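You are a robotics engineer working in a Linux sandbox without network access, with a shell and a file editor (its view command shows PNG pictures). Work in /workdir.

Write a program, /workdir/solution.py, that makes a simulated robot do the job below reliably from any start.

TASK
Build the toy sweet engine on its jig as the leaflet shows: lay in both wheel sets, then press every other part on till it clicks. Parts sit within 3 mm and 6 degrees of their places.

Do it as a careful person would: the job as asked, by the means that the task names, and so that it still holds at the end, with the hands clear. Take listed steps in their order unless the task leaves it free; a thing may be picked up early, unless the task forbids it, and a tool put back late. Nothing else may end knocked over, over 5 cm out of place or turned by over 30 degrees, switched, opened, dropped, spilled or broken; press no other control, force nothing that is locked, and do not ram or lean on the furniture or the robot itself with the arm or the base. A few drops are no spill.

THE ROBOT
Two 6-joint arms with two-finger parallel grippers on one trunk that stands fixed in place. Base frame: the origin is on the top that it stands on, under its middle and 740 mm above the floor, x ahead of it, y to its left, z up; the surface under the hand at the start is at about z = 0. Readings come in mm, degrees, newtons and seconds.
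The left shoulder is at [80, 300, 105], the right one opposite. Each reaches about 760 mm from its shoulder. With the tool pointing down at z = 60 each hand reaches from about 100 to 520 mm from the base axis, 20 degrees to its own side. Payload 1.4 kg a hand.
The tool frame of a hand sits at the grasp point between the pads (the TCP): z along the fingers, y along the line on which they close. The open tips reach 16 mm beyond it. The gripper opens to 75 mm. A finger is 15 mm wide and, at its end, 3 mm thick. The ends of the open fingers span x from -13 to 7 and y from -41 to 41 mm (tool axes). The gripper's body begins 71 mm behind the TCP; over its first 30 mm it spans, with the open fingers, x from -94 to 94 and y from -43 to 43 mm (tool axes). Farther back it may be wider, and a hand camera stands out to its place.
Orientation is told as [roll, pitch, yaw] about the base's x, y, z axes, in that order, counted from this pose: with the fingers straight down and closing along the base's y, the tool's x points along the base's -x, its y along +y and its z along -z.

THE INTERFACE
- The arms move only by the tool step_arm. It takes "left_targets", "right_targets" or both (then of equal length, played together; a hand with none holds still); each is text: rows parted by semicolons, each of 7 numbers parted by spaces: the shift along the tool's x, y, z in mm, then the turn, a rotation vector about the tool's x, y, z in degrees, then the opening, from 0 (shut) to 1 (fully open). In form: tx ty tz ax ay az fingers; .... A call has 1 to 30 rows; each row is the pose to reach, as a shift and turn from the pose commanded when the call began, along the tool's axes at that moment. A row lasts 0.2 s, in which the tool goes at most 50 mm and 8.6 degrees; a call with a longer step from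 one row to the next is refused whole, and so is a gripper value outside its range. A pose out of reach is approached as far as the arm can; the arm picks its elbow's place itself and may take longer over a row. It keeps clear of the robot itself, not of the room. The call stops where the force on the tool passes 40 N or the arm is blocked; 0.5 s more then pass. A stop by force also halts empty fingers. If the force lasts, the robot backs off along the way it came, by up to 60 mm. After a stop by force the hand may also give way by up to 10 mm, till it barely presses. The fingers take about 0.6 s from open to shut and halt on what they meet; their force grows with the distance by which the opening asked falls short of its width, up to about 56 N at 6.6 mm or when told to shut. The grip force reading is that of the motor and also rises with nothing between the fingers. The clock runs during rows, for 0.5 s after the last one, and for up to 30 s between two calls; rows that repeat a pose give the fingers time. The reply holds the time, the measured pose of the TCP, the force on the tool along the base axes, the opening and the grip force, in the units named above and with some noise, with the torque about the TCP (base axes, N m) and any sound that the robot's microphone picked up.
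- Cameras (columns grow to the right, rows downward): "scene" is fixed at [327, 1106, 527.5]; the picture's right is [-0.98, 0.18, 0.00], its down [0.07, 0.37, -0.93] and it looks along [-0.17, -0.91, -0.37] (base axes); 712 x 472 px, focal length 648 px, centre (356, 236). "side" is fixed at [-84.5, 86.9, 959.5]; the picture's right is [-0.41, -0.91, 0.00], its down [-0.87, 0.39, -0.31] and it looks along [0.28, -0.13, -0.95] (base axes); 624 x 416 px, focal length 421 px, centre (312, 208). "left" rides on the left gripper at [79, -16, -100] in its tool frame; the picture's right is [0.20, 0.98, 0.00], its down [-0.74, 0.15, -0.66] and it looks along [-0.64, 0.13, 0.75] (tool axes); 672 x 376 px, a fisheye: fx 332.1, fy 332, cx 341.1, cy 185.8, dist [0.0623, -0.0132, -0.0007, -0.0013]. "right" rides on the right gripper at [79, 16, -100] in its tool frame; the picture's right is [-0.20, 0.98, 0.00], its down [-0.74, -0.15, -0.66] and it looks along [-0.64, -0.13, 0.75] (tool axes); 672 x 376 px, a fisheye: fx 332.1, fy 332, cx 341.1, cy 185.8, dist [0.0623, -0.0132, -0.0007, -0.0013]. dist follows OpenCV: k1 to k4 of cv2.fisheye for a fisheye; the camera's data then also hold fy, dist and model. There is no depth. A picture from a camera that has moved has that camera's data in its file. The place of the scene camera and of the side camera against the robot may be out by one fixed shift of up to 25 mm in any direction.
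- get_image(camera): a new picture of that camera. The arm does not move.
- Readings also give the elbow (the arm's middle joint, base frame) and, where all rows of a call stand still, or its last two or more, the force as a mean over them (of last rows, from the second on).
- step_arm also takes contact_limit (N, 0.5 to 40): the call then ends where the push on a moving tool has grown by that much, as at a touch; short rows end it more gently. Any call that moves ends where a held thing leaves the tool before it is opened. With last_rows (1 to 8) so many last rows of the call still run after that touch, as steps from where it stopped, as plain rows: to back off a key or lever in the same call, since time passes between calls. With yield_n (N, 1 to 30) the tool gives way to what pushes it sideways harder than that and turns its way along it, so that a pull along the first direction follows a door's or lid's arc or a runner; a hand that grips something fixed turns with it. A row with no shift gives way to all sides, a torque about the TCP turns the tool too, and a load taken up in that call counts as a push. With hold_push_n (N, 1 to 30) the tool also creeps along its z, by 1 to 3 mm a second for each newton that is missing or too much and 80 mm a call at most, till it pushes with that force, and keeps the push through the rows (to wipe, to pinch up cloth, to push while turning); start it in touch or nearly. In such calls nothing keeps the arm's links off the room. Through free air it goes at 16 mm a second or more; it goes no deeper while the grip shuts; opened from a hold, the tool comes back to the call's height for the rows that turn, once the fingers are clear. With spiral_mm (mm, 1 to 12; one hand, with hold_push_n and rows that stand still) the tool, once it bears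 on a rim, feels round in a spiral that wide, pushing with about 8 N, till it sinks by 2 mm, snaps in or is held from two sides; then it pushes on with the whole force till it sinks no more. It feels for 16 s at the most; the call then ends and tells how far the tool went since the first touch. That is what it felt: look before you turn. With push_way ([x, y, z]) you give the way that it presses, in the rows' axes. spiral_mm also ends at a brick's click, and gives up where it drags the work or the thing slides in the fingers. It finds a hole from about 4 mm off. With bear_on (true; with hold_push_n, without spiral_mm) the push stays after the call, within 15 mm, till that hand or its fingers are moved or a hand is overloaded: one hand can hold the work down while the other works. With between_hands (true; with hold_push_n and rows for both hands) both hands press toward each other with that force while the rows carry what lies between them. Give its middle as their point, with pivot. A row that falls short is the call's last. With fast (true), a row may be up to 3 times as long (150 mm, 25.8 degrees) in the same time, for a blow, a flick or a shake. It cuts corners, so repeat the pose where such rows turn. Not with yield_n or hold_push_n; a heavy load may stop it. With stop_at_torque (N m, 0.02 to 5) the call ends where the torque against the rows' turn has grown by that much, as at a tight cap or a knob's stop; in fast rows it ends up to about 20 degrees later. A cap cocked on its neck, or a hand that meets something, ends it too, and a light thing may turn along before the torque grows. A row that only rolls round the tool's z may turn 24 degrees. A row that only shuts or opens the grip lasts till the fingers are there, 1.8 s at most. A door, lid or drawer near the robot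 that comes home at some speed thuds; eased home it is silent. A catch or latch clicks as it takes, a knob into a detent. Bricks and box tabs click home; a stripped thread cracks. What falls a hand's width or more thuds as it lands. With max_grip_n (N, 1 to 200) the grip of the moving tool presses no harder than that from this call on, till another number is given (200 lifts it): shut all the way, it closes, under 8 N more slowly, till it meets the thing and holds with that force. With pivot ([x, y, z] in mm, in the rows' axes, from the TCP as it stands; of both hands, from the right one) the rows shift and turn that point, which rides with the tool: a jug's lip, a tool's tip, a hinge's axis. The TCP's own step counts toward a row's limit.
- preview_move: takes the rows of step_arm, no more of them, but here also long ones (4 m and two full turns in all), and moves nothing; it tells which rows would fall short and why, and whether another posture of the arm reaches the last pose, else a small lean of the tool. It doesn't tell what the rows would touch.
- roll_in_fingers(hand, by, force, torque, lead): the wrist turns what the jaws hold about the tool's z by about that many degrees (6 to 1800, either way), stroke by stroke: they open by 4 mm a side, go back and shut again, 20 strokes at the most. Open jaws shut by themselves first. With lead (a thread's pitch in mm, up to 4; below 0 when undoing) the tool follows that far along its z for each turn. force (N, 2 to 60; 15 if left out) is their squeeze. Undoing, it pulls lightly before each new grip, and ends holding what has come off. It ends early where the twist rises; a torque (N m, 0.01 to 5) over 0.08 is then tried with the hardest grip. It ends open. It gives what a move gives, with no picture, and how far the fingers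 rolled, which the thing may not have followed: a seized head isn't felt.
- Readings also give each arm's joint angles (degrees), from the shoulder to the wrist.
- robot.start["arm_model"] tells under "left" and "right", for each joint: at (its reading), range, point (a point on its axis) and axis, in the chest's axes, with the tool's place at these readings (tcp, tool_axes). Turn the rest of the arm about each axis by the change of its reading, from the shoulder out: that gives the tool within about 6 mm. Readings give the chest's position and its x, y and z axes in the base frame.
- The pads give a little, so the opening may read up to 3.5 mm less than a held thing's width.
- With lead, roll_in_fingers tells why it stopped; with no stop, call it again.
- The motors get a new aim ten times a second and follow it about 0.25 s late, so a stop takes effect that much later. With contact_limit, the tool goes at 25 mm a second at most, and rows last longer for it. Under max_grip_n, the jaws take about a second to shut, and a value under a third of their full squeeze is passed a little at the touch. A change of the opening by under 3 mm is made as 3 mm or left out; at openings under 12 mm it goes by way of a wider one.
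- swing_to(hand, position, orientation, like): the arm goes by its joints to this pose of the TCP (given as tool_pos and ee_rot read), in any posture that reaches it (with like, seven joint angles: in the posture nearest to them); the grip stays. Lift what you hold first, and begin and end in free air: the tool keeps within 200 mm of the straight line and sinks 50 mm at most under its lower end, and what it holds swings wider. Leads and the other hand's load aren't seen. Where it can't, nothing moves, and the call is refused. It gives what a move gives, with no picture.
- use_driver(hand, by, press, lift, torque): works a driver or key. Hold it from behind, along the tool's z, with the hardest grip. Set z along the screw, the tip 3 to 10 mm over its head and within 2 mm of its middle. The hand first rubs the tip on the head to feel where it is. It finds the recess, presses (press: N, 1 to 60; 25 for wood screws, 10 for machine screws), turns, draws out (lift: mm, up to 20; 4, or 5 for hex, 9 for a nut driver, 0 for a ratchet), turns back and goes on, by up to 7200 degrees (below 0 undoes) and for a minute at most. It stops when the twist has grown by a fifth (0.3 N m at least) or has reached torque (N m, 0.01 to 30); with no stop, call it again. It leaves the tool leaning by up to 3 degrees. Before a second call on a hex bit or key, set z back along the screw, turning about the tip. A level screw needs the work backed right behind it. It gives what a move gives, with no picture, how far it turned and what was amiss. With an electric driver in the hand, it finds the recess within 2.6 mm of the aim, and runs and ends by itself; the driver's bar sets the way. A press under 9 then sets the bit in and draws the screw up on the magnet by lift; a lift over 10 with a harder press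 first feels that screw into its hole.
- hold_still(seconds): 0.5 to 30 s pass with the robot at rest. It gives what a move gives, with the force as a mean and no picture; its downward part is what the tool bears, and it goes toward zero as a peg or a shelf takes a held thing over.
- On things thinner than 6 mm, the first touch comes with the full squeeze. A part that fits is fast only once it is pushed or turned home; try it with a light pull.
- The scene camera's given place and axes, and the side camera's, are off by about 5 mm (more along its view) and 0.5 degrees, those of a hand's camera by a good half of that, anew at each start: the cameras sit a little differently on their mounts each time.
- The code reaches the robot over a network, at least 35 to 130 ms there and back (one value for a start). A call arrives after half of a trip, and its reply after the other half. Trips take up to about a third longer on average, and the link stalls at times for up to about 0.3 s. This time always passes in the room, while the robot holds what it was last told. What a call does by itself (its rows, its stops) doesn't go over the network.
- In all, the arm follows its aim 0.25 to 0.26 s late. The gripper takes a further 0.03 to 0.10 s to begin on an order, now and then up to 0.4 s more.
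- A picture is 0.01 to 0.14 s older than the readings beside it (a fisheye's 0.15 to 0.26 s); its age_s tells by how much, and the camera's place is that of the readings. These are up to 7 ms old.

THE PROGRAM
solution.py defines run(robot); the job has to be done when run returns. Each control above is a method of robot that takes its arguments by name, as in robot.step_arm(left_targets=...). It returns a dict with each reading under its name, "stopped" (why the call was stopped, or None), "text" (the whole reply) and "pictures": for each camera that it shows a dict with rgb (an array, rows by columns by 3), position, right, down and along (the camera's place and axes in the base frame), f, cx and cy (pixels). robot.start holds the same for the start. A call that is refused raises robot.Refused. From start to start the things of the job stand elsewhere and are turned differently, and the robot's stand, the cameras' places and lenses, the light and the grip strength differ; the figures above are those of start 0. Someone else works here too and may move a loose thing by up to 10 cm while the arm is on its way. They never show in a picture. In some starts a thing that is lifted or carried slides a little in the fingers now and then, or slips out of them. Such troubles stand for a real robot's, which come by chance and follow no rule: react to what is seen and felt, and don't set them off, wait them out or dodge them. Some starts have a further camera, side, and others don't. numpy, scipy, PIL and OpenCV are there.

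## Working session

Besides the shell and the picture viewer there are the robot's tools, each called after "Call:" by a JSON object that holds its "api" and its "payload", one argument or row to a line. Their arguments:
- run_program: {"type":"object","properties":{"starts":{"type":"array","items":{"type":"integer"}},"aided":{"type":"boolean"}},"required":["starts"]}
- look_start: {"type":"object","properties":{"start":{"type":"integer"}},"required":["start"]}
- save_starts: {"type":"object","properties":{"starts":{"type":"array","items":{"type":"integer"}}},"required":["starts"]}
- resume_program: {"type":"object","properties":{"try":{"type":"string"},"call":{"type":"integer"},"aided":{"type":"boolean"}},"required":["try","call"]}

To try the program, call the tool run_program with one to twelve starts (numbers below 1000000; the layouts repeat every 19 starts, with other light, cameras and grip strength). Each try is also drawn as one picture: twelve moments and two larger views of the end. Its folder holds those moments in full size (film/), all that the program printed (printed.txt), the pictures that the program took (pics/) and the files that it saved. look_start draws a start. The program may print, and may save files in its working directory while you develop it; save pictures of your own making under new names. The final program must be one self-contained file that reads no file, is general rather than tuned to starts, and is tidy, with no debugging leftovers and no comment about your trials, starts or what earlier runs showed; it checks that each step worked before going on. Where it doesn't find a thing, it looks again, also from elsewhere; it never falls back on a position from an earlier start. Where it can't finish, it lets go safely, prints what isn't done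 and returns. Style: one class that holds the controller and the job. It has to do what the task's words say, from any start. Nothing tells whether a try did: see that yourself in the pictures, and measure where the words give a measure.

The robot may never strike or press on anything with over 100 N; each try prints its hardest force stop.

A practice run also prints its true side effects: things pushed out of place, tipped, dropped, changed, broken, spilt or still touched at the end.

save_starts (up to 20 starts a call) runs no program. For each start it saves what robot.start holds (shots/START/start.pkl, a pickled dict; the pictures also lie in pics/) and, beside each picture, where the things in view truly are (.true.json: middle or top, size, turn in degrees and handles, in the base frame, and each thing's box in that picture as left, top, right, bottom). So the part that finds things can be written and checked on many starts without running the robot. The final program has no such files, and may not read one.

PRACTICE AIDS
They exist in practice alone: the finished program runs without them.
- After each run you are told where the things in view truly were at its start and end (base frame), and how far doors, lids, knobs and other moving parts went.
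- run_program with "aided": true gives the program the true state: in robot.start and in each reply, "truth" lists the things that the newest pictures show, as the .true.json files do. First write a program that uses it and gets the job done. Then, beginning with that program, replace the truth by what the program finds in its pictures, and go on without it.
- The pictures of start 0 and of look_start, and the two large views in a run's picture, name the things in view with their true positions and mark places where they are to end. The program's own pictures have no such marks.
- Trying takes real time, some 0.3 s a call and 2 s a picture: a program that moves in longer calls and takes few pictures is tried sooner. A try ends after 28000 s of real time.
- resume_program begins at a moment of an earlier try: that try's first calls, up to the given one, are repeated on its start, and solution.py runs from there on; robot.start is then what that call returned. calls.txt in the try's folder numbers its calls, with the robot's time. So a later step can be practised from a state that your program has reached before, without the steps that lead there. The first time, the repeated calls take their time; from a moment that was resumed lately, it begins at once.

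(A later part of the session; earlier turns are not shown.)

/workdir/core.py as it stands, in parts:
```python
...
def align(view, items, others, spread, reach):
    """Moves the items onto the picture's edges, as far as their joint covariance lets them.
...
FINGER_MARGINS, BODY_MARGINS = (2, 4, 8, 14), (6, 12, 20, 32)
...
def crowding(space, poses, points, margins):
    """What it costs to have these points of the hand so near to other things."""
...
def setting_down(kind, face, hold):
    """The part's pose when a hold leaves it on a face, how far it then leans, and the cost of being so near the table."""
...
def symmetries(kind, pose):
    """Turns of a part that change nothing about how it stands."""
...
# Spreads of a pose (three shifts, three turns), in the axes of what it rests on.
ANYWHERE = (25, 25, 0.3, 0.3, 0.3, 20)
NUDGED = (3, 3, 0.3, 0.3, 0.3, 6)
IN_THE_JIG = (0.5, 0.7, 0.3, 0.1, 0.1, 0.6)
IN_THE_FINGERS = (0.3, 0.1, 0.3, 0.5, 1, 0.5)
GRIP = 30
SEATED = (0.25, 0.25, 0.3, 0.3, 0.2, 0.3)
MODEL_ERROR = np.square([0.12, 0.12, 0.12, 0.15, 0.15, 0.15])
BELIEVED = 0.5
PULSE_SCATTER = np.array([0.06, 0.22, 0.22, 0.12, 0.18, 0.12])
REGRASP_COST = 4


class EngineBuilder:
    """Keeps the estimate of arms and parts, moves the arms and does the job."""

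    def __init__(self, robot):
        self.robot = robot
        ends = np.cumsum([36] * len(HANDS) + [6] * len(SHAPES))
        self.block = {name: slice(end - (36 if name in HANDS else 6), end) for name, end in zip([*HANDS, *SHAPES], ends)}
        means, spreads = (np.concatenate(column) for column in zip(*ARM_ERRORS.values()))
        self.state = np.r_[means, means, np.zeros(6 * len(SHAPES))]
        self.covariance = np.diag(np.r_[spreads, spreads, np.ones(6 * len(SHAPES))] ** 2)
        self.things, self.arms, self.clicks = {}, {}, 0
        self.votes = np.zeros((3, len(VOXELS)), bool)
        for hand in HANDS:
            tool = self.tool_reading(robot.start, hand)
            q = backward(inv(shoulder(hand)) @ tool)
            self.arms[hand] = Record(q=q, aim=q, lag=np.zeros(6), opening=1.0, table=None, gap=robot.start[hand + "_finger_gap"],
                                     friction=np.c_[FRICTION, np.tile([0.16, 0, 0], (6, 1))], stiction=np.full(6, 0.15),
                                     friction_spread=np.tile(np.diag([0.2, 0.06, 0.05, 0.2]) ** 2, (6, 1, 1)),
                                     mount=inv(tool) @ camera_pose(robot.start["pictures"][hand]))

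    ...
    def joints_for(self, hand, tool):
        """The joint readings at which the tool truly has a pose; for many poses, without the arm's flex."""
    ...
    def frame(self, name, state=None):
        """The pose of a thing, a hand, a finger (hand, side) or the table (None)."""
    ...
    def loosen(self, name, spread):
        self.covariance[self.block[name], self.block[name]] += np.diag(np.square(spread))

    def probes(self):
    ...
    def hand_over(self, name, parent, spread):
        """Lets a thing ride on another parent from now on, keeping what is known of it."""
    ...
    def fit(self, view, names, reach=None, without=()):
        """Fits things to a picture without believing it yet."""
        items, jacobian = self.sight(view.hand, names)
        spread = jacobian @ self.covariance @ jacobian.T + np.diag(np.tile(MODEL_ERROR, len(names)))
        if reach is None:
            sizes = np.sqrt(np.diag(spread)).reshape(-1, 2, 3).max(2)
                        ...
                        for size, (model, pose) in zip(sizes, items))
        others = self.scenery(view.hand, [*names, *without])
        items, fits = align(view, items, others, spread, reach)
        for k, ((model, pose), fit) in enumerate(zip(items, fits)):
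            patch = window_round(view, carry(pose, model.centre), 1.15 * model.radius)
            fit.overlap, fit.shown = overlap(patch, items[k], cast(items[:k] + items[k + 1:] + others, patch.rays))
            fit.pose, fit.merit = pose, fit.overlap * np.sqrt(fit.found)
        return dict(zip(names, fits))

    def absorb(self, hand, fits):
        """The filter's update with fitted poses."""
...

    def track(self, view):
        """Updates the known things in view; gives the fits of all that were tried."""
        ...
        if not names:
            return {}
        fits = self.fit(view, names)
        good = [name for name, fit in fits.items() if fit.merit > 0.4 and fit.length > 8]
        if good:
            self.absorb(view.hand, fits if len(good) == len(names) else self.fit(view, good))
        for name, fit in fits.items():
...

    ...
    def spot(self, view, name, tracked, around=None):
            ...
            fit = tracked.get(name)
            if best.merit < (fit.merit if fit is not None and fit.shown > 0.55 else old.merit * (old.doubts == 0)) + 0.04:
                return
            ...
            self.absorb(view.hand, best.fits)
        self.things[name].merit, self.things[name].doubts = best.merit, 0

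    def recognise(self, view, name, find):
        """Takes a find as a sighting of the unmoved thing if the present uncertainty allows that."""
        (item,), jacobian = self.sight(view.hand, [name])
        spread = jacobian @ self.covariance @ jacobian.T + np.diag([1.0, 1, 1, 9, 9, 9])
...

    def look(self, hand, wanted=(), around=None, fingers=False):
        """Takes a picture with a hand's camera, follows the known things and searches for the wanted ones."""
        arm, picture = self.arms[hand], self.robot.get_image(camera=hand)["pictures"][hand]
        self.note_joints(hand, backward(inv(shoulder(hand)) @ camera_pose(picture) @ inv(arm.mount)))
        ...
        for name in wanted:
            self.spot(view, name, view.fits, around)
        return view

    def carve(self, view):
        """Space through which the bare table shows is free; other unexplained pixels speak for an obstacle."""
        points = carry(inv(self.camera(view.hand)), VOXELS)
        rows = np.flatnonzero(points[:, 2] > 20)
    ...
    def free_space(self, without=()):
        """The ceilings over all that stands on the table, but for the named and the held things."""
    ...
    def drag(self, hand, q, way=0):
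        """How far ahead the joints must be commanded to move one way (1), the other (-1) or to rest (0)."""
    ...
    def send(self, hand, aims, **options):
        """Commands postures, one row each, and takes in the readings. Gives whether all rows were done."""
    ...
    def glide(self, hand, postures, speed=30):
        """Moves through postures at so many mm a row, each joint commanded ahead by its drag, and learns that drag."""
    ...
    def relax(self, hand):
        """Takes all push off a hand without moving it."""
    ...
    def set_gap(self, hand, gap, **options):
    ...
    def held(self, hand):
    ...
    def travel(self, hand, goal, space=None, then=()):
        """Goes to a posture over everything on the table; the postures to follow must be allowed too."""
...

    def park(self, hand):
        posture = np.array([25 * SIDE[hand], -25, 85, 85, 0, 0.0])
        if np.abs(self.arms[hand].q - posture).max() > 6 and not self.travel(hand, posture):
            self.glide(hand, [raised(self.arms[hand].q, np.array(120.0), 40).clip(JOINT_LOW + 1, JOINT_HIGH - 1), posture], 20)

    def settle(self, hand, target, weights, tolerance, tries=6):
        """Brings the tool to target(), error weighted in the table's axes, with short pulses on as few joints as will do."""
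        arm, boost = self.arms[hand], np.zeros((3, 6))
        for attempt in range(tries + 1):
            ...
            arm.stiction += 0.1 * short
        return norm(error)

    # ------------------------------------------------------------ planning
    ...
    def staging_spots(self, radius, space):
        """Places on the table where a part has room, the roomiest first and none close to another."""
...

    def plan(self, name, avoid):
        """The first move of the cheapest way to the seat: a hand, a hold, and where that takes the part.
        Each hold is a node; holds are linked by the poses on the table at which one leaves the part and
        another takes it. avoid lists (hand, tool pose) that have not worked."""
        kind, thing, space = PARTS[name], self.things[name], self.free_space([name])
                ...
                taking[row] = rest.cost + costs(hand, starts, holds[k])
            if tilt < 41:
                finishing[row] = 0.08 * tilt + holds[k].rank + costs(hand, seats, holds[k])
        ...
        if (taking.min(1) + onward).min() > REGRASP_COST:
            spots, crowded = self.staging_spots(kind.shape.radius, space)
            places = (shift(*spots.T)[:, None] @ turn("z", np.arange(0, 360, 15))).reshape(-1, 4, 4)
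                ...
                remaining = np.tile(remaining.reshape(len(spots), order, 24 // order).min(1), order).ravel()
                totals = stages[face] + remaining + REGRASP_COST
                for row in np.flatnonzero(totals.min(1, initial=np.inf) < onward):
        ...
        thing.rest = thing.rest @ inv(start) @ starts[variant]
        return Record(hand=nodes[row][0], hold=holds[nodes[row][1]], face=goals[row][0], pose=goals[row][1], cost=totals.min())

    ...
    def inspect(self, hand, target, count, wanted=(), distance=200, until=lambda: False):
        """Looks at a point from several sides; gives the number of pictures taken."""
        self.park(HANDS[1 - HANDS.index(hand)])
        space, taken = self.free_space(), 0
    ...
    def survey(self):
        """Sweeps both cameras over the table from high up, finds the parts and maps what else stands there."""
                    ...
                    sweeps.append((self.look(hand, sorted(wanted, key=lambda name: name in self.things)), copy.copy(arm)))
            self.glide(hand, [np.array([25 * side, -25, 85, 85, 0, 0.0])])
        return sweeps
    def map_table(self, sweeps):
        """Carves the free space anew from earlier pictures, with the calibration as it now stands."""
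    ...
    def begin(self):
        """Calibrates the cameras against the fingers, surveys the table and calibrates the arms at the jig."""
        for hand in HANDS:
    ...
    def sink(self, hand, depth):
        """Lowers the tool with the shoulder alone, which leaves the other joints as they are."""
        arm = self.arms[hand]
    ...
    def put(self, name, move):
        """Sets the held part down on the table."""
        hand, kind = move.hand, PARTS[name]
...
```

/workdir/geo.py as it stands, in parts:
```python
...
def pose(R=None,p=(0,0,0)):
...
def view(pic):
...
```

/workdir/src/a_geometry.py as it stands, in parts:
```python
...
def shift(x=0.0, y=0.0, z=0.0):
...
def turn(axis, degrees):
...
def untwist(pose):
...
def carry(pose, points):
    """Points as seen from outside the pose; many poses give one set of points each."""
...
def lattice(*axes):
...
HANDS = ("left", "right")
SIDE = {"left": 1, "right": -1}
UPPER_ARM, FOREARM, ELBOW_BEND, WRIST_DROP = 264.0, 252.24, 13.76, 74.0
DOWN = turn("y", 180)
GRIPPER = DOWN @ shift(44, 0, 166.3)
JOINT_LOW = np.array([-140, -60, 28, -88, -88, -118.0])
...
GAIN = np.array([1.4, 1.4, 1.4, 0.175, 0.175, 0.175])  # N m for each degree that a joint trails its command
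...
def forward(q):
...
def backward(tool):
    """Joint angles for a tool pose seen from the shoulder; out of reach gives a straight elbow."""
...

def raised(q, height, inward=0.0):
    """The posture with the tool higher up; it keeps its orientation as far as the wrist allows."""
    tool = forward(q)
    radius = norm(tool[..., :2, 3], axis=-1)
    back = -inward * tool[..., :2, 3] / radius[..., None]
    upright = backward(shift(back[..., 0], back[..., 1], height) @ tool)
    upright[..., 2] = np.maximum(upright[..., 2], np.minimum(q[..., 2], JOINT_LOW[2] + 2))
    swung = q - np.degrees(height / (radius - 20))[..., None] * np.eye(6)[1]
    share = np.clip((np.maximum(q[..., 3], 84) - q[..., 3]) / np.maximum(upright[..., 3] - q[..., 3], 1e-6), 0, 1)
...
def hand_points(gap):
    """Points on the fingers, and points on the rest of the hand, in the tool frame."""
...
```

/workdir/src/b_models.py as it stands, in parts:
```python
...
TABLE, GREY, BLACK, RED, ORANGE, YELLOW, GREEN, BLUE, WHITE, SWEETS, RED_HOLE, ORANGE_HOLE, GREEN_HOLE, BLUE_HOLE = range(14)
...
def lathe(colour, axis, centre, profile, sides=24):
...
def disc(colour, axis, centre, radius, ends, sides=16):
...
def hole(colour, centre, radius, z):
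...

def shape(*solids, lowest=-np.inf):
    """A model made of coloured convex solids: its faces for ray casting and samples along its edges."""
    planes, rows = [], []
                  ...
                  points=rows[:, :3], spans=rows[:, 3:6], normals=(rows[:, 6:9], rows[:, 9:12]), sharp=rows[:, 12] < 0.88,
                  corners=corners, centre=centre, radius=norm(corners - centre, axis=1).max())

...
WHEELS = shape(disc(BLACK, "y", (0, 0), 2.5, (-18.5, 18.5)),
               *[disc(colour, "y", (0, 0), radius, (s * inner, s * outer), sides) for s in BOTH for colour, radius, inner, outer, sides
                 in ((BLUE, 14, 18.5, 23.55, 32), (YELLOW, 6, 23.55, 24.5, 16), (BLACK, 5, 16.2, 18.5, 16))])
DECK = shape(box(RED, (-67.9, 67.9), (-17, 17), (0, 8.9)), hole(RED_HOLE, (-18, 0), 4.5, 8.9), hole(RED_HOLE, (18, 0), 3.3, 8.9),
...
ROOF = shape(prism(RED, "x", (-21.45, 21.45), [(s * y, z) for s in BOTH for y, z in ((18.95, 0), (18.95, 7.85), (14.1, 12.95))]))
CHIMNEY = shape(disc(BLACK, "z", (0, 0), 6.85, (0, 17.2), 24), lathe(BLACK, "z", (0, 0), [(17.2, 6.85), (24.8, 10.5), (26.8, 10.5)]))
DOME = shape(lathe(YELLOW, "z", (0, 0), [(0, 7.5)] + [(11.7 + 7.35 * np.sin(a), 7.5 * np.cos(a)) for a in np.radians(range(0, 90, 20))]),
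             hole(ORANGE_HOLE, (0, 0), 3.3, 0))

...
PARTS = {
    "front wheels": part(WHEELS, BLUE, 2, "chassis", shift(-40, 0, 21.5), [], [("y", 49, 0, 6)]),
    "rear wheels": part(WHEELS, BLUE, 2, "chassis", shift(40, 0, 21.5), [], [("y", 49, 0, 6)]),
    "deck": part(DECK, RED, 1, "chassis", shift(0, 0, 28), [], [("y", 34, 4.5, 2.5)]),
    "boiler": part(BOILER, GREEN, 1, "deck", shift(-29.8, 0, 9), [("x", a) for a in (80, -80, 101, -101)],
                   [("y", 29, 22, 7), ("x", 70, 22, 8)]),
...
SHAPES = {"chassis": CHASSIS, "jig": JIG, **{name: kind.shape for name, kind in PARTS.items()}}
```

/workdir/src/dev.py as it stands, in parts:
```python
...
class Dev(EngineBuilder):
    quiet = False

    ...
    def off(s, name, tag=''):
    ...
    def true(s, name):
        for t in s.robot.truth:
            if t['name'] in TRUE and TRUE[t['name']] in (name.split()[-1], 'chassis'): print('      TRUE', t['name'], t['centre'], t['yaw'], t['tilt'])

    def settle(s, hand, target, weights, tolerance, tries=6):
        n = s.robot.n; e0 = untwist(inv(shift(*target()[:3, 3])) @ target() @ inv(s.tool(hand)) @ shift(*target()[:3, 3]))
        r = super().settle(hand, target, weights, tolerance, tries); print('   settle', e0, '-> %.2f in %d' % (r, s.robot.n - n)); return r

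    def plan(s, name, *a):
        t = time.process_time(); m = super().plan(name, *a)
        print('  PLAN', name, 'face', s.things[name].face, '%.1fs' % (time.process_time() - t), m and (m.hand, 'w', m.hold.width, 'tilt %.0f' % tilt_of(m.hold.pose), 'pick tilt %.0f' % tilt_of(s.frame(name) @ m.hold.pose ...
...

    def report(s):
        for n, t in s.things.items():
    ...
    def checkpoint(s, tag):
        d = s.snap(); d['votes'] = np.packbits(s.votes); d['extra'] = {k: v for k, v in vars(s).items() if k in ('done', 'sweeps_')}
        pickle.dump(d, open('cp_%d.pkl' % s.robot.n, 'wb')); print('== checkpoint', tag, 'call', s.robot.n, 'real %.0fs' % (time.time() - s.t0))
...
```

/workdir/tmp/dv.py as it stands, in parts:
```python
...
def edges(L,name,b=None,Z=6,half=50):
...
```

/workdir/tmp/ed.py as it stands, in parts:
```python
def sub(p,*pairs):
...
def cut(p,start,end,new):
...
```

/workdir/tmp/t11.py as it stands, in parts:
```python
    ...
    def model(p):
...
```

View /workdir/runs/013_start3/film.png

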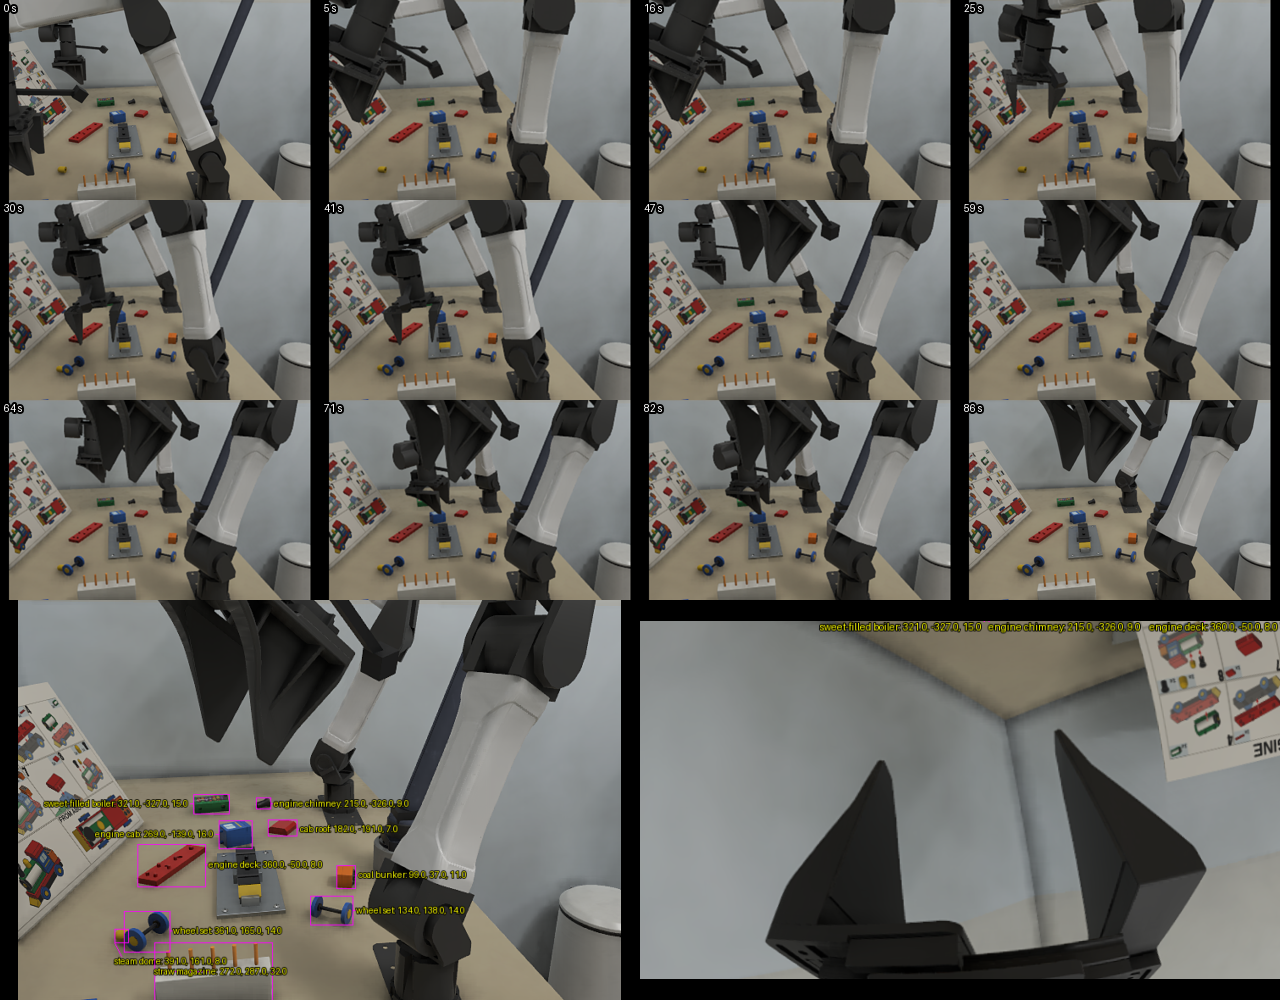

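```bash
cd /workdir
cat > tmp/p.py <<'EOF'
from ed import *
sub('b_models.py',
'''def shape(*solids, lowest=-np.inf):
    """A model made of coloured convex solids: its faces for ray casting and samples along its edges."""''',
'''def shape(*solids, lowest=-np.inf, axis=(0, 0, 0)):
    """A model made of coloured convex solids: its faces for ray casting and samples along its edges.
    A round thing has an axis, about which no picture shows it turning."""''',
'corners=corners, centre=centre, radius=norm(corners - centre, axis=1).max())','corners=corners, centre=centre, radius=norm(corners - centre, axis=1).max(), axis=np.array(axis))',
'(BLACK, 5, 16.2, 18.5, 16))])','(BLACK, 5, 16.2, 18.5, 16))], axis=(0, 1, 0))',
'CHIMNEY = shape(disc(BLACK, "z", (0, 0), 6.85, (0, 17.2), 24), lathe(BLACK, "z", (0, 0), [(17.2, 6.85), (24.8, 10.5), (26.8, 10.5)]))',
'CHIMNEY = shape(disc(BLACK, "z", (0, 0), 6.85, (0, 17.2), 24),\n                lathe(BLACK, "z", (0, 0), [(17.2, 6.85), (24.8, 10.5), (26.8, 10.5)]), axis=(0, 0, 1))',
'             hole(ORANGE_HOLE, (0, 0), 3.3, 0))','             hole(ORANGE_HOLE, (0, 0), 3.3, 0), axis=(0, 0, 1))')
cut('e_belief.py','ANYWHERE = (','class EngineBuilder','''ANYWHERE = (25, 25, 0.3, 0.3, 0.3, 20)
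NUDGED = (3, 3, 0.3, 0.3, 0.3, 6)
IN_THE_JIG = (0.5, 0.7, 0.3, 0.1, 0.1, 0.6)
JOSTLED = (0.2, 0.4, 0, 0, 0, 0.5)
IN_THE_SLOTS = (0.5, 0.7, 0.3, 0.3, 0.1, 2)
SEATED = (0.25, 0.25, 0.3, 0.3, 0.2, 0.3)
IN_THE_FINGERS = (0.3, 0.1, 0.3, 0.5, 1, 0.5)
SLID = (2.5, 0.2, 2.5, 1.5, 8, 1.5)
MODEL_ERROR = np.square([0.12, 0.12, 0.12, 0.15, 0.15, 0.15])
BELIEVED = 0.5
PULSE_SCATTER = np.array([0.06, 0.22, 0.22, 0.12, 0.18, 0.12])
REGRASP_COST = 4
GRIP = 30
PROBING_FORCE, PRESSING_FORCE = 8, 33
PEG_HEIGHT, SLOT_DEPTH = 6, 9
# Where to aim beside the seat, try by try, along and across the fingers.
SEARCH = [(0, 0), (0, 0), (1.2, 0), (-1.2, 0), (0, 1.2), (0, -1.2), (2.2, 0), (-2.2, 0)]


''')
sub('e_belief.py',
'''        self.covariance[self.block[name], self.block[name]] += np.diag(np.square(spread))
''','''        axis = np.r_[0, 0, 0, self.things[name].rest[:3, :3] @ SHAPES[name].axis]
        visible = np.eye(6) - np.outer(axis, axis)
        self.covariance[self.block[name], self.block[name]] += visible @ np.diag(np.square(spread)) @ visible

    def middle(self, name):
        return carry(self.frame(name), SHAPES[name].centre)

    def loose(self):
        return [name for name in PARTS if name in self.things and self.things[name].parent is None]
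''',
'''        items, fits = align(view, items, others, spread, reach)
''','''        expected, (items, fits) = items, align(view, items, others, spread, reach)
''',
'''            fit.pose, fit.merit = pose, fit.overlap * np.sqrt(fit.found)
''','''            fit.pose, fit.merit = pose, fit.overlap * np.sqrt(fit.found)
            apart, own = untwist(shift(*-model.centre) @ inv(expected[k][1]) @ pose @ shift(*model.centre)), slice(6 * k, 6 * k + 6)
            fit.surprise = apart @ np.linalg.solve(np.eye(6) + fit.information @ spread[own, own], fit.information @ apart)
''',
'''            return {}
        fits = self.fit(view, names)
''','''            return {}
        for name in self.held(view.hand):
            self.allow_slide(view, name)
        fits = self.fit(view, names)
''',
'''    def track(self, view):''','''    def allow_slide(self, view, name):
        """Frees the estimate of a held part if the picture shows that it has moved in the fingers."""
        fast, covariance = self.fit(view, [name])[name], self.covariance.copy()
        self.loosen(name, SLID)
        slid = self.fit(view, [name])[name]
        if slid.length < 8 or slid.merit < max(0.4, fast.merit + (-0.03 if fast.surprise > 20 else 0.1)):
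            self.covariance = covariance

    def track(self, view):''',
'''            if best.merit < (fit.merit if fit is not None and fit.shown > 0.55 else old.merit * (old.doubts == 0)) + 0.04:''',
'''            if best.merit < (fit.merit if fit is not None and fit.shown > 0.55 else min(old.merit, 0.68) * (old.doubts == 0)) + 0.04:''',
'''        self.things[name].merit, self.things[name].doubts = best.merit, 0
''','''        self.things[name].merit, self.things[name].doubts = best.merit, 0
        for other in self.loose():
            if other != name and norm(self.middle(other) - self.middle(name)) < 14:
                del self.things[other]
''',
'''    def look(self, hand, wanted=(), around=None, fingers=False):
        """Takes a picture with a hand's camera, follows the known things and searches for the wanted ones."""''',
'''    def look(self, hand, wanted=(), around=None, fingers=False):
        """Takes a picture with a hand's camera, follows the known things and searches for the wanted ones.
        A search round a place also minds other parts that may have been moved there."""''',
'''            self.spot(view, name, view.fits, around)
''','''            self.spot(view, name, view.fits, around)
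        for name in [] if around is None else self.loose():
            unseen = name in self.things and name not in wanted and (name not in view.fits or view.fits[name].merit < 0.4)
            if unseen and norm(self.middle(name) - around) < 200:
                self.spot(view, name, view.fits, self.middle(name))
''')
sub('f_motion.py','''    def park(self, hand):
        posture = np.array([25 * SIDE[hand], -25, 85, 85, 0, 0.0])
''','''    def park(self, hand):
        posture = PARKED[hand]
''','''        """Brings the tool to target(), error weighted in the table's axes, with short pulses on as few joints as will do."""''',
'''        """Brings the tool to target(), error weighted in the table's axes, with short pulses on as few joints as will do.
        Gives the number of pulses."""''','        return norm(error)\n','        return attempt\n')
sub('a_geometry.py','SIDE = {"left": 1, "right": -1}\n','SIDE = {"left": 1, "right": -1}\nOTHER = {"left": "right", "right": "left"}\nPARKED = {hand: np.array([25.0 * SIDE[hand], -25, 85, 85, 0, 0]) for hand in HANDS}\n')
s=open('/workdir/src/g_plan.py').read().replace('HANDS[1 - HANDS.index(hand)]','OTHER[hand]').replace('np.array([25 * side, -25, 85, 85, 0, 0.0])','PARKED[hand]'); open('/workdir/src/g_plan.py','w').write(s)
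sub('g_plan.py','def plan(self, name, avoid):','def plan(self, name, avoid, aside=False):',
'another takes it. avoid lists (hand, tool pose) that have not worked."""','another takes it. avoid lists (hand, tool pose) that have not worked. With aside, any roomy place will do."""',
'if tilt < 41:','if tilt < 31 and not aside:',
'totals = stages[face] + remaining + REGRASP_COST','totals = stages[face] + (0 if aside else remaining) + REGRASP_COST',
'''            spots, crowded = self.staging_spots(kind.shape.radius, space)''','''            spots, crowded = self.staging_spots(kind.shape.radius, self.free_space() if aside else space)''',
'''        return Record(hand=nodes[row][0], hold=holds[nodes[row][1]], face=goals[row][0], pose=goals[row][1], cost=totals.min())''',
'''        (hand, k), (face, pose) = nodes[row], goals[row]
        return Record(name=name, hand=hand, hold=holds[k], face=face, pose=pose, cost=totals.min())''')
sub('dev.py',"'-> %.2f in %d' % (r, s.robot.n - n)); return r","'->', untwist(inv(shift(*target()[:3, 3])) @ target() @ inv(s.tool(hand)) @ shift(*target()[:3, 3])), 'in', r) if r else 0; return r",
'def plan(s, name, *a):','def plan(s, name, *a, **k):','super().plan(name, *a)','super().plan(name, *a, **k)')
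EOF
python3 tmp/p.py
cat > src/h_job.py <<'EOF'
    # ------------------------------------------------------------ handling

    def in_hand(self, move):
        return inv(self.tool(move.hand)) @ self.frame(move.name)

    def above(self, hand, tool, height):
        return raised(self.joints_for(hand, tool), np.array(float(height)))

    def swung(self, hand, tool, low, high):
        """A pose of the tool, raised by the shoulder alone to about the hand's present height."""
        q, height = self.joints_for(hand, tool), np.clip(self.tool(hand)[2, 3] - tool[2, 3], low, high)
        return tool @ inv(forward(q)) @ forward(q - shoulder_step(q, height))

    def approach(self, hand, tool, height):
        """Travels to a height over a pose of the tool."""
        self.park(OTHER[hand])
        if not self.travel(hand, self.above(hand, tool, height), then=[self.joints_for(hand, tool)]):
            self.avoid.append((hand, tool))
            raise RuntimeError("the way there is barred")

    def lower(self, hand, tool, height):
        """Goes straight down, or up, to a height over a pose of the tool."""
        start = self.tool(hand)[2, 3] - tool[2, 3]
        self.glide(hand, [self.above(hand, tool, h) for h in np.linspace(start, height, 4)], 6)

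    def lift(self, hand, height):
        q = self.arms[hand].q
        self.glide(hand, [raised(q, np.array(h)) for h in np.linspace(0, height, 4)[1:]], 8)

    def sink(self, hand, depth):
        """Lowers the tool with the shoulder alone, which leaves the other joints as they are."""
        arm = self.arms[hand]
        aim = arm.q + self.drag(hand, arm.q, np.eye(6)[1]) + shoulder_step(arm.q, depth)
        self.send(hand, list(np.linspace(arm.aim, aim, 7)[1:]))

    def press(self, hand, force):
        """Pushes straight down, harder step by step, till something clicks or the force is reached."""
        arm, clicks = self.arms[hand], self.clicks
        for _ in range(24):
            if self.clicks > clicks or arm.force[2] > force:
                break
            step = np.clip(3.5 * softness(arm.q), 1.5, 7)
            if not self.send(hand, [backward(shift(z=-step * share) @ forward(arm.aim)) for share in (0.5, 1, 1)]):
                break

    def confirm(self, move, planned, search=False):
        """Makes sure that the part to be taken still lies where the plan has it."""
        self.look(move.hand, *([move.name], planned[:3, 3]) if search else ())
        if move.name not in self.things or self.things[move.name].doubts:
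            raise RuntimeError("it is not where it was")
        apart = untwist(inv(planned) @ self.frame(move.name) @ move.hold.pose)
        if norm(apart[:3]) > 10 or norm(apart[3:]) > 10:
            raise RuntimeError("it lies otherwise than planned")

    def watch(self, move):
        """Looks at the held part, which may have slid in the fingers or out of them."""
        name, arm = move.name, self.arms[move.hand]
        if arm.gap < 4:
            self.place(name, None, shift(*self.tool(move.hand)[:2, 3]), ANYWHERE)
            self.things[name].doubts = 1
            raise RuntimeError("it has left the fingers")
        self.loosen(name, 0.3 * np.array(IN_THE_FINGERS))
        self.look(move.hand)
        if self.things[name].doubts or abs(arm.gap + 1 - move.hold.width) > 4:
            raise RuntimeError("it has shifted in the fingers")

    def take(self, move):
        """Picks a part up from the table."""
        name, hand, hold, arm = move.name, move.hand, move.hold, self.arms[move.hand]

        def grasp(height=0.0):
            return shift(z=height) @ self.frame(name) @ hold.pose

        planned = grasp()
        depth = carry(self.frame(name), SHAPES[name].corners)[:, 2].max() - carry(planned, hand_points(hold.gap)[0])[:, 2].min()
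        arm.opening = hold.gap / 75
        self.approach(hand, planned, depth + 20)
        self.confirm(move, planned, search=True)
        self.lower(hand, grasp(), depth + 4)
        self.confirm(move, planned)
        self.settle(hand, lambda: grasp(depth + 4), (1, 1, 0.2, 0.3, 0.3, 0.3), 0.3 + (hold.gap - hold.width) / 10)
        self.lower(hand, grasp(), 1)
        self.confirm(move, planned)
        self.settle(hand, grasp, (1, 1, 1, 0.3, 0.3, 0.3), 1.2)
        if norm(self.tool(hand)[:3, 3] - grasp()[:3, 3]) > 3.5:
            self.avoid.append((hand, planned))
            raise RuntimeError("the fingers do not get round it")
        move.origin = Record(**vars(move) | dict(face=self.things[name].face, pose=self.frame(name)))
        self.set_gap(hand, 0, max_grip_n=GRIP)
        self.loosen(name, NUDGED)
        if abs(arm.gap + 1 - hold.width) > 4:
            self.set_gap(hand, hold.gap)
            self.avoid.append((hand, planned))
            raise RuntimeError("the fingers missed it")
        self.look(hand, fingers=True)
        self.hand_over(name, hand, IN_THE_FINGERS)
        self.lift(hand, 30)
        self.watch(move)

    def release(self, move, parent, local, spread):
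        """Lets go of the part, which now rests on something, and rises clear of it."""
        hand, name = move.hand, move.name
        self.relax(hand)
        self.send(hand, [self.arms[hand].aim])
        self.set_gap(hand, move.hold.gap)
        self.place(name, parent, local, spread, move.face or 0)
        self.lift(hand, carry(self.frame(name), SHAPES[name].corners)[:, 2].max() - self.tool(hand)[2, 3] + 40)

    def put(self, move, careful=True):
        """Sets the held part down on the table."""
        name, hand, kind = move.name, move.hand, PARTS[move.name]

        def target():
            return move.pose @ (inv(self.in_hand(move)) if careful else move.hold.pose)

        self.approach(hand, target(), 25)
        if careful:
            self.watch(move)
            self.look(hand, around=move.pose[:3, 3])
            if not self.fits_in(move, target()):
                raise RuntimeError("there is no room to set it down")
        self.lower(hand, target(), 4)
        self.settle(hand, lambda: self.swung(hand, target(), 2, 6), (0.2, 0.2, 0.5, 1, 1, 0.3), 1.2)
        self.sink(hand, carry(self.frame(name), kind.shape.corners)[:, 2].min() + 4)
        resting = self.frame(name) @ inv(setting_down(kind, kind.faces[move.face], move.hold).pose)
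        resting = shift(*resting[:2, 3]) @ turn("z", untwist(resting)[5]) @ kind.faces[move.face]
        self.release(move, None, resting, NUDGED)
        self.look(hand, [name], resting[:3, 3])

    def fits_in(self, move, tool):
        """Whether the hand and what it holds have room at a pose over the table."""
        space, (fingers, body) = self.free_space(), hand_points(move.hold.gap)
        points = np.vstack([fingers, body, carry(self.in_hand(move), SHAPES[move.name].points[::10])])
        return crowding(space, tool[None], points, FINGER_MARGINS)[0] < 1000 and carry(tool, body)[:, 2].min() > 3

    def seat(self, move):
        """Lays a wheel set into its slots, or presses another part onto its pegs till it clicks."""
        name, hand, kind = move.name, move.hand, PARTS[move.name]
        local = min(kind.seat @ symmetries(kind, np.eye(4)), key=lambda pose: norm((self.frame(kind.base) @ pose - move.pose)[:3, :3]))
        wheels = kind.shape is WHEELS
        entry, clicks = SLOT_DEPTH if wheels else PEG_HEIGHT, self.clicks

        def target(height, beside=(0, 0)):
            tool = self.frame(kind.base) @ shift(z=height) @ local @ inv(self.in_hand(move))
            return shift(*tool[:2, :2] @ beside) @ tool

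        def standing():
            return (inv(self.frame(kind.base) @ local) @ self.frame(name))[2, 3]

        self.approach(hand, target(0), entry + 18)
        for beside in SEARCH:
            self.watch(move)
            self.lower(hand, target(0, beside), entry + 4.5)
            for _ in range(5):
                self.watch(move)
                if not self.settle(hand, lambda: self.swung(hand, target(entry - 0.5, beside), 2.5, 5.5),
                                   (1, 1, 0.5, 0.4, 0.4, 0.4 if kind.order < 3 else 0.05), 0.8 if wheels else 0.42, 2):
                    break
            self.sink(hand, standing() + (2 if wheels else 0))
            self.press(hand, 2 if wheels else PROBING_FORCE)
            if not wheels and self.clicks == clicks and standing() < entry - 2:
                self.press(hand, PRESSING_FORCE)
            self.loosen("chassis", JOSTLED)
            if wheels:
                self.watch(move)
            if standing() < 1.5 if wheels else self.clicks > clicks:
                self.release(move, kind.base, local, IN_THE_SLOTS if wheels else SEATED)
                self.look(hand)
                return
            self.relax(hand)
            self.lift(hand, entry + 8 - standing())
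        self.avoid.append((hand, target(0)))
        raise RuntimeError("it does not go home")

    def let_go(self, move):
        """After a mishap: takes a part that is still held back to where it lay, and rises clear."""
        hand, arm = move.hand, self.arms[move.hand]
        self.relax(hand)
        if self.tool(hand)[2, 3] < 70 or self.held(hand):
            self.lift(hand, max(25, 80 - self.tool(hand)[2, 3]))
        if self.held(hand):
            self.put(move.origin, careful=False)

    # ------------------------------------------------------------ the job

    def begin(self):
        """Calibrates the cameras against the fingers, surveys the table and calibrates the arms at the jig."""
        for hand in HANDS:
            self.look(hand, fingers=True)
            self.glide(hand, [raised(self.arms[hand].q, np.array(50.0), 90), PARKED[hand]])
        sweeps = self.survey()
        self.map_table(sweeps)
        if "jig" not in self.things:
            self.find("jig")
        for hand in HANDS[::-1]:
            self.inspect(hand, self.middle("chassis"), 3)
        self.map_table(sweeps)

    def find(self, name):
        """Searches for a thing round its last place, then all over the table, at last from close by."""
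        def found():
            return name in self.things

        places = [self.middle(name) * (1, 1, 0)] if found() else []
        self.things.pop(name, None)
        for place in places:
            self.inspect(HANDS[int(place[1] < 0)], place, 3, [name], 240, found)
        if not found():
            self.survey()
        for place in lattice((120, 260, 400), np.arange(-480, 301, 130), [0]):
            if found():
                return
            self.inspect(HANDS[int(place[1] < 0)], place, 1, [name], 240)
        if not found():
            raise RuntimeError("it is nowhere to be seen")

    def make_room(self, name):
        """For a part that no hold reaches: looks closer, and else plans to move a neighbour away."""
        place = self.middle(name)
        for spot in (place, self.middle(PARTS[name].base)):
            self.inspect(HANDS[int(spot[1] < 0)], spot, 3, [name])
        move = self.plan(name, self.avoid)
        for other in sorted(self.loose(), key=lambda other: norm(self.middle(other) - place))[1:4]:
            move = move or self.plan(other, self.avoid, aside=True)
        if move is None:
            raise RuntimeError("no hand can get at it")
        return move

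    def missing(self):
        """The parts that are not yet on the engine, in the leaflet's order."""
        return [name for name, kind in PARTS.items() if name not in self.things or self.things[name].parent != kind.base]

    def advance(self, name):
        """Takes a part one move nearer to its seat."""
        if name not in self.things or self.things[name].doubts:
            self.find(name)
        move = self.plan(name, self.avoid) or self.make_room(name)
        try:
            self.take(move)
            if move.face is None:
                self.seat(move)
            else:
                self.put(move)
        except (RuntimeError, self.robot.Refused):
            self.let_go(move)
            raise

    def assemble(self):
        """Fits the parts in their order, with a limited number of moves for each."""
        moves = dict.fromkeys(PARTS, 0)
        while self.missing() and moves[self.missing()[0]] < 12:
            name = self.missing()[0]
            moves[name] += 1
            try:
                self.advance(name)
            except (RuntimeError, self.robot.Refused) as trouble:
                print(f"{name}: {trouble}")

    def build(self):
        self.begin()
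        self.assemble()
        for hand in HANDS:
            self.park(hand)
        print("Not fitted: " + ", ".join(self.missing()) if self.missing() else "The engine is built.")


def run(robot):
    EngineBuilder(robot).build()
EOF
cat > tmp/p.py <<'EOF'
from ed import *
sub('e_belief.py','self.things, self.arms, self.clicks = {}, {}, 0','self.things, self.arms, self.avoid, self.clicks = {}, {}, [], 0')
sub('a_geometry.py','''def raised(q, height, inward=0.0):''','''def shoulder_step(q, depth):
    """The turn of the shoulder that lowers the tool by so much."""
    return np.degrees(depth / (norm(forward(q)[..., :2, 3], axis=-1) - 20))[..., None] * np.eye(6)[1]


def softness(q):
    """How many mm the tool gives way for each newton that pushes it up."""
    heights = forward(q + 0.01 * np.eye(7, 6, -1))[:, 2, 3]
    return np.degrees((((heights[1:] - heights[0]) / 0.01) ** 2 / GAIN).sum()) / 1000


def raised(q, height, inward=0.0):''','''    radius = norm(tool[..., :2, 3], axis=-1)
    back = -inward * tool[..., :2, 3] / radius[..., None]
''','''    back = -inward * tool[..., :2, 3] / norm(tool[..., :2, 3], axis=-1, keepdims=True)
''','swung = q - np.degrees(height / (radius - 20))[..., None] * np.eye(6)[1]','swung = q - shoulder_step(q, height)')
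sub('dev.py','''    def report(s):''','''    def press(s, hand, force):
        n = s.held(hand)[0]; s.off(n, 'before press'); super().press(hand, force); s.off(n, 'pressed %d' % force)

    def sink(s, hand, depth):
        n = s.held(hand)[0]
        if s.seating: s.off(n, 'READY')
        super().sink(hand, depth)

    def seat(s, move):
        s.seating = True; s.current = move; s.checkpoint('seat ' + move.name)
        try: super().seat(move); s.off(move.name, 'SEATED'); s.true(move.name)
        finally: s.seating = False

    def take(s, move):
        s.seating = False; super().take(move)
        print('   #%d in hand' % s.robot.n, untwist(s.in_hand(move) @ move.hold.pose), 'gap', s.arms[move.hand].gap, s.robot.last[move.hand + '_gripper_force'])

    def put(s, move, careful=True):
        super().put(move, careful); print('   #%d put' % s.robot.n, careful, 'face', s.things[move.name].face, s.middle(move.name)); s.true(move.name)

    def advance(s, name):
        s.checkpoint('advance ' + name); super().advance(name)

    def let_go(s, move):
        print('   #%d MISHAP' % s.robot.n, __import__('sys').exc_info()[1]); s.true(move.name); super().let_go(move)

    def allow_slide(s, view, name):
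        c = s.covariance[s.block[name], s.block[name]][0, 0]; super().allow_slide(view, name)
        if s.covariance[s.block[name], s.block[name]][0, 0] > c + 1: print('   #%d SLIDE' % s.robot.n, name)

    def report(s):''',"('done', 'sweeps_')","('avoid', 'clicks', 'current')",
"in (name.split()[-1], 'chassis')","in (name.split()[-1], 'chassis' * s.seating)","    quiet = False","    quiet = seating = False")
EOF
python3 tmp/p.py; cat > tmp/full.py <<'EOF'


def experiment(b):
    b.build(); b.report()
EOF
./mk.sh tmp/full.py; python3 -c "
from core import *
for q in ([0,20,100,60,0,90],[0,45,70,65,0,90],[0,0,130,50,0,90]): print(forward(np.array(q,float))[:3,3], softness(np.array(q,float)))"; python3 --version
```

```text
[352.46860866  44.         -62.76295212] 2.301905452040071
[ 454.07805429   44.         -102.79021357] 3.304767717385197
[246.24664828  44.         -87.82341343] 1.4690127070810965
Python 3.13.15
```

Call:
{"api": "run_program", "payload": {
  "starts": [9],
  "aided": true
}}

```text
start 9: the program ran to its end; ended at 1050 s after 779 calls; force stops 0; side effects: none; picture: runs/014_start9/film.png
truly, at the start (base frame, mm): wheel set middle [221.0, 199.0, 14.0], turned -82.0 degrees; wheel set middle [311.0, 214.0, 14.0], turned -108.0 degrees; engine deck middle [408.0, 28.0, 8.0], turned 93.0 degrees; sweet-filled boiler middle [249.0, -213.0, 15.0], turned -133.0 degrees; engine cab middle [164.0, -47.0, 16.0], turned 123.0 degrees; cab roof middle [377.0, -91.0, 7.0], turned 81.0 degrees; coal bunker middle [325.0, 89.0, 11.0], turned 67.0 degrees; engine chimney middle [118.0, -147.0, 9.0], turned -2.0 degrees; steam dome middle [164.0, 123.0, 8.0], turned -172.0 degrees; hopper lid middle [421.0, 344.0, 15.0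], turned -86.0 degrees; straw magazine middle [279.0, 293.0, 32.0], turned 4.0 degrees; spill pan middle [283.0, 369.0, 9.0], turned 4.0 degrees; filling nozzle middle [399.0, 458.0, 20.0], turned -86.0 degrees; filling nozzle middle [353.0, 454.0, 20.0], turned -86.0 degrees; filling nozzle middle [307.0, 451.0, 20.0], turned -86.0 degrees; nozzle drying block middle [307.0, 451.0, 12.0], turned 4.0 degrees
truly, at the end (base frame, mm): wheel set middle [251.0, 61.0, 21.0], turned -86.0 degrees; wheel set middle [257.0, -19.0, 21.0], turned -86.0 degrees; engine deck middle [255.0, 20.0, 36.0], turned -86.0 degrees; sweet-filled boiler middle [253.0, 51.0, 60.0], turned -87.0 degrees; engine cab middle [257.0, -5.0, 63.0], turned -86.0 degrees; cab roof middle [257.0, -5.0, 90.0], turned 95.0 degrees; coal bunker middle [259.0, -36.0, 51.0], turned 94.0 degrees; engine chimney middle [252.0, 72.0, 90.0], turned -103.0 degrees; steam dome middle [254.0, 40.0, 86.0], turned -167.0 degrees; filling nozzle middle [261.0, 447.0, 20.0], turned -86.0 degrees; filling nozzle middle [307.0, 451.0, 20.0], turned -86.0 degrees; straw magazine middle [279.0, 293.0, 32.0], turned 4.0 degrees; spill pan middle [283.0, 369.0, 9.0], turned 4.0 degrees; nozzle drying block middle [307.0, 451.0, 12.0], turned 4.0 degrees; filling nozzle middle [353.0, 454.0, 20.0], turned -86.0 degrees; filling nozzle middle [399.0, 458.0, 20.0], turned -86.0 degrees
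97(0.2) chass:0.00(0.0) | new []
   #776 dome SEATED off [ 0.06 -0.    0.01  0.    0.01  0.  ]
      TRUE steam dome [254.0, 40.0, 86.0] -167.0 0
      TRUE engine chassis [255.0, 27.0, 24.0] -86.0 0
The engine is built.
   boiler        on deck     face 0 merit 0.52 doubts 0 [250.3  54.6  59.7] yaw -86.5 sd [0.06 0.06 0.07 0.13 0.08 0.06]
   cab           on deck     face 0 merit 0.68 doubts 0 [254.5  -1.3  63.2] yaw -85.5 sd [0.07 0.07 0.06 0.13 0.1  0.09]
   chimney       on boiler   face 0 merit 0.81 doubts 0 [249.1  75.3  89.4] yaw 108.5 sd [0.16 0.13 0.18 0.28 0.2  0.  ]
   deck          on chassis  face 0 merit 0.45 doubts 1 [252.6  23.7  35.8] yaw -85.8 sd [0.08 0.06 0.08 0.13 0.07 0.07]
   bunker        on deck     face 0 merit 0.71 doubts 0 [256.7 -32.2  50.8] yaw 94.1 sd [0.07 0.07 0.07 0.17 0.15 0.16]
   roof          on cab      face 0 merit 0.92 doubts 0 [254.5  -1.5  90.3] yaw -85.3 sd [0.09 0.08 0.09 0.19 0.14 0.13]
   dome          on boiler   face 0 merit 0.66 doubts 0 [250.9  43.5  85.9] yaw 3.5 sd [0.22 0.19 0.28 0.3  0.2  0.  ]
   front wheels  on chassis  face 0 merit 0.54 doubts 0 [248.6  64.2  21.3] yaw -85.7 sd [0.08 0.07 0.11 0.16 0.   0.15]
   rear wheels   on chassis  face 0 merit 0.55 doubts 0 [254.5 -15.7  21.4] yaw -85.6 sd [0.1  0.09 0.1  0.17 0.   0.18]
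   jig           on None     face 0 merit 0.57 doubts 0 [252.2  26.4  10.4] yaw -85.2 sd [1.09 0.97 0.09 0.05 0.06 0.2 ]
   chassis       on jig      face 0 merit 0.80 doubts 0 [252.1  30.9  24.1] yaw -85.8 sd [0.22 0.22 0.07 0.08 0.05 0.22]
    left {'offset': [0.05, 0.09, -0.05, 1.57, -0.73, 1.81], 'flex': [0.0, 0.06, 0.02, 0.73, 0.76, 0.25], 'play': [0.13, 0.01, 0.03, 0.15, 0.0, 0.07], 'stand': [1.92, 1.27, -0.88, 0.1, -0.72, 0.0], 'camera': [-0.97, -3.57, -5.82, -0.15, 0.21, 0.35]} 
      fric [[0.42, 0.22, 0.58, 0.97, 0.8, 0.62], [0.16, 0.2, 0.12, 0.01, 0.18, 0.16], [0.0, -0.06, -0.06, -0.02, -0.02, -0.0], [0.33, 0.2, -0.7, 0.48, -0.13, -0.31]] stic [0.81 0.38 0.09 0.29 0.31 0.48]
    right {'offset': [0.18, 0.21, -0.05, -1.01, -0.85, 2.03], 'flex': [0.0, 0.04, 0.05, 0.53, 0.56, 0.54], 'play': [0.12, -0.01, -0.03, 0.11, 0.07, 0.16], 'stand': [-3.23, -0.57, 1.16, 0.0, -0.61, 0.0], 'camera': [-1.57, 3.43, 1.2, -0.07, 0.33, 0.14]} 
      fric [[0.24, 0.3, 0.44, 0.74, 0.53, 0.8], [0.16, 0.18, 0.15, 0.04, 0.21, 0.17], [0.0, -0.05, -0.05, 0.0, -0.04, -0.0], [-0.18, 0.12, 0.03, -0.1, -0.06, -0.01]] stic [0.27 0.15 0.15 0.16 0.18 0.18]
calls 779 pictures 215 real 954s cpu 106s
```

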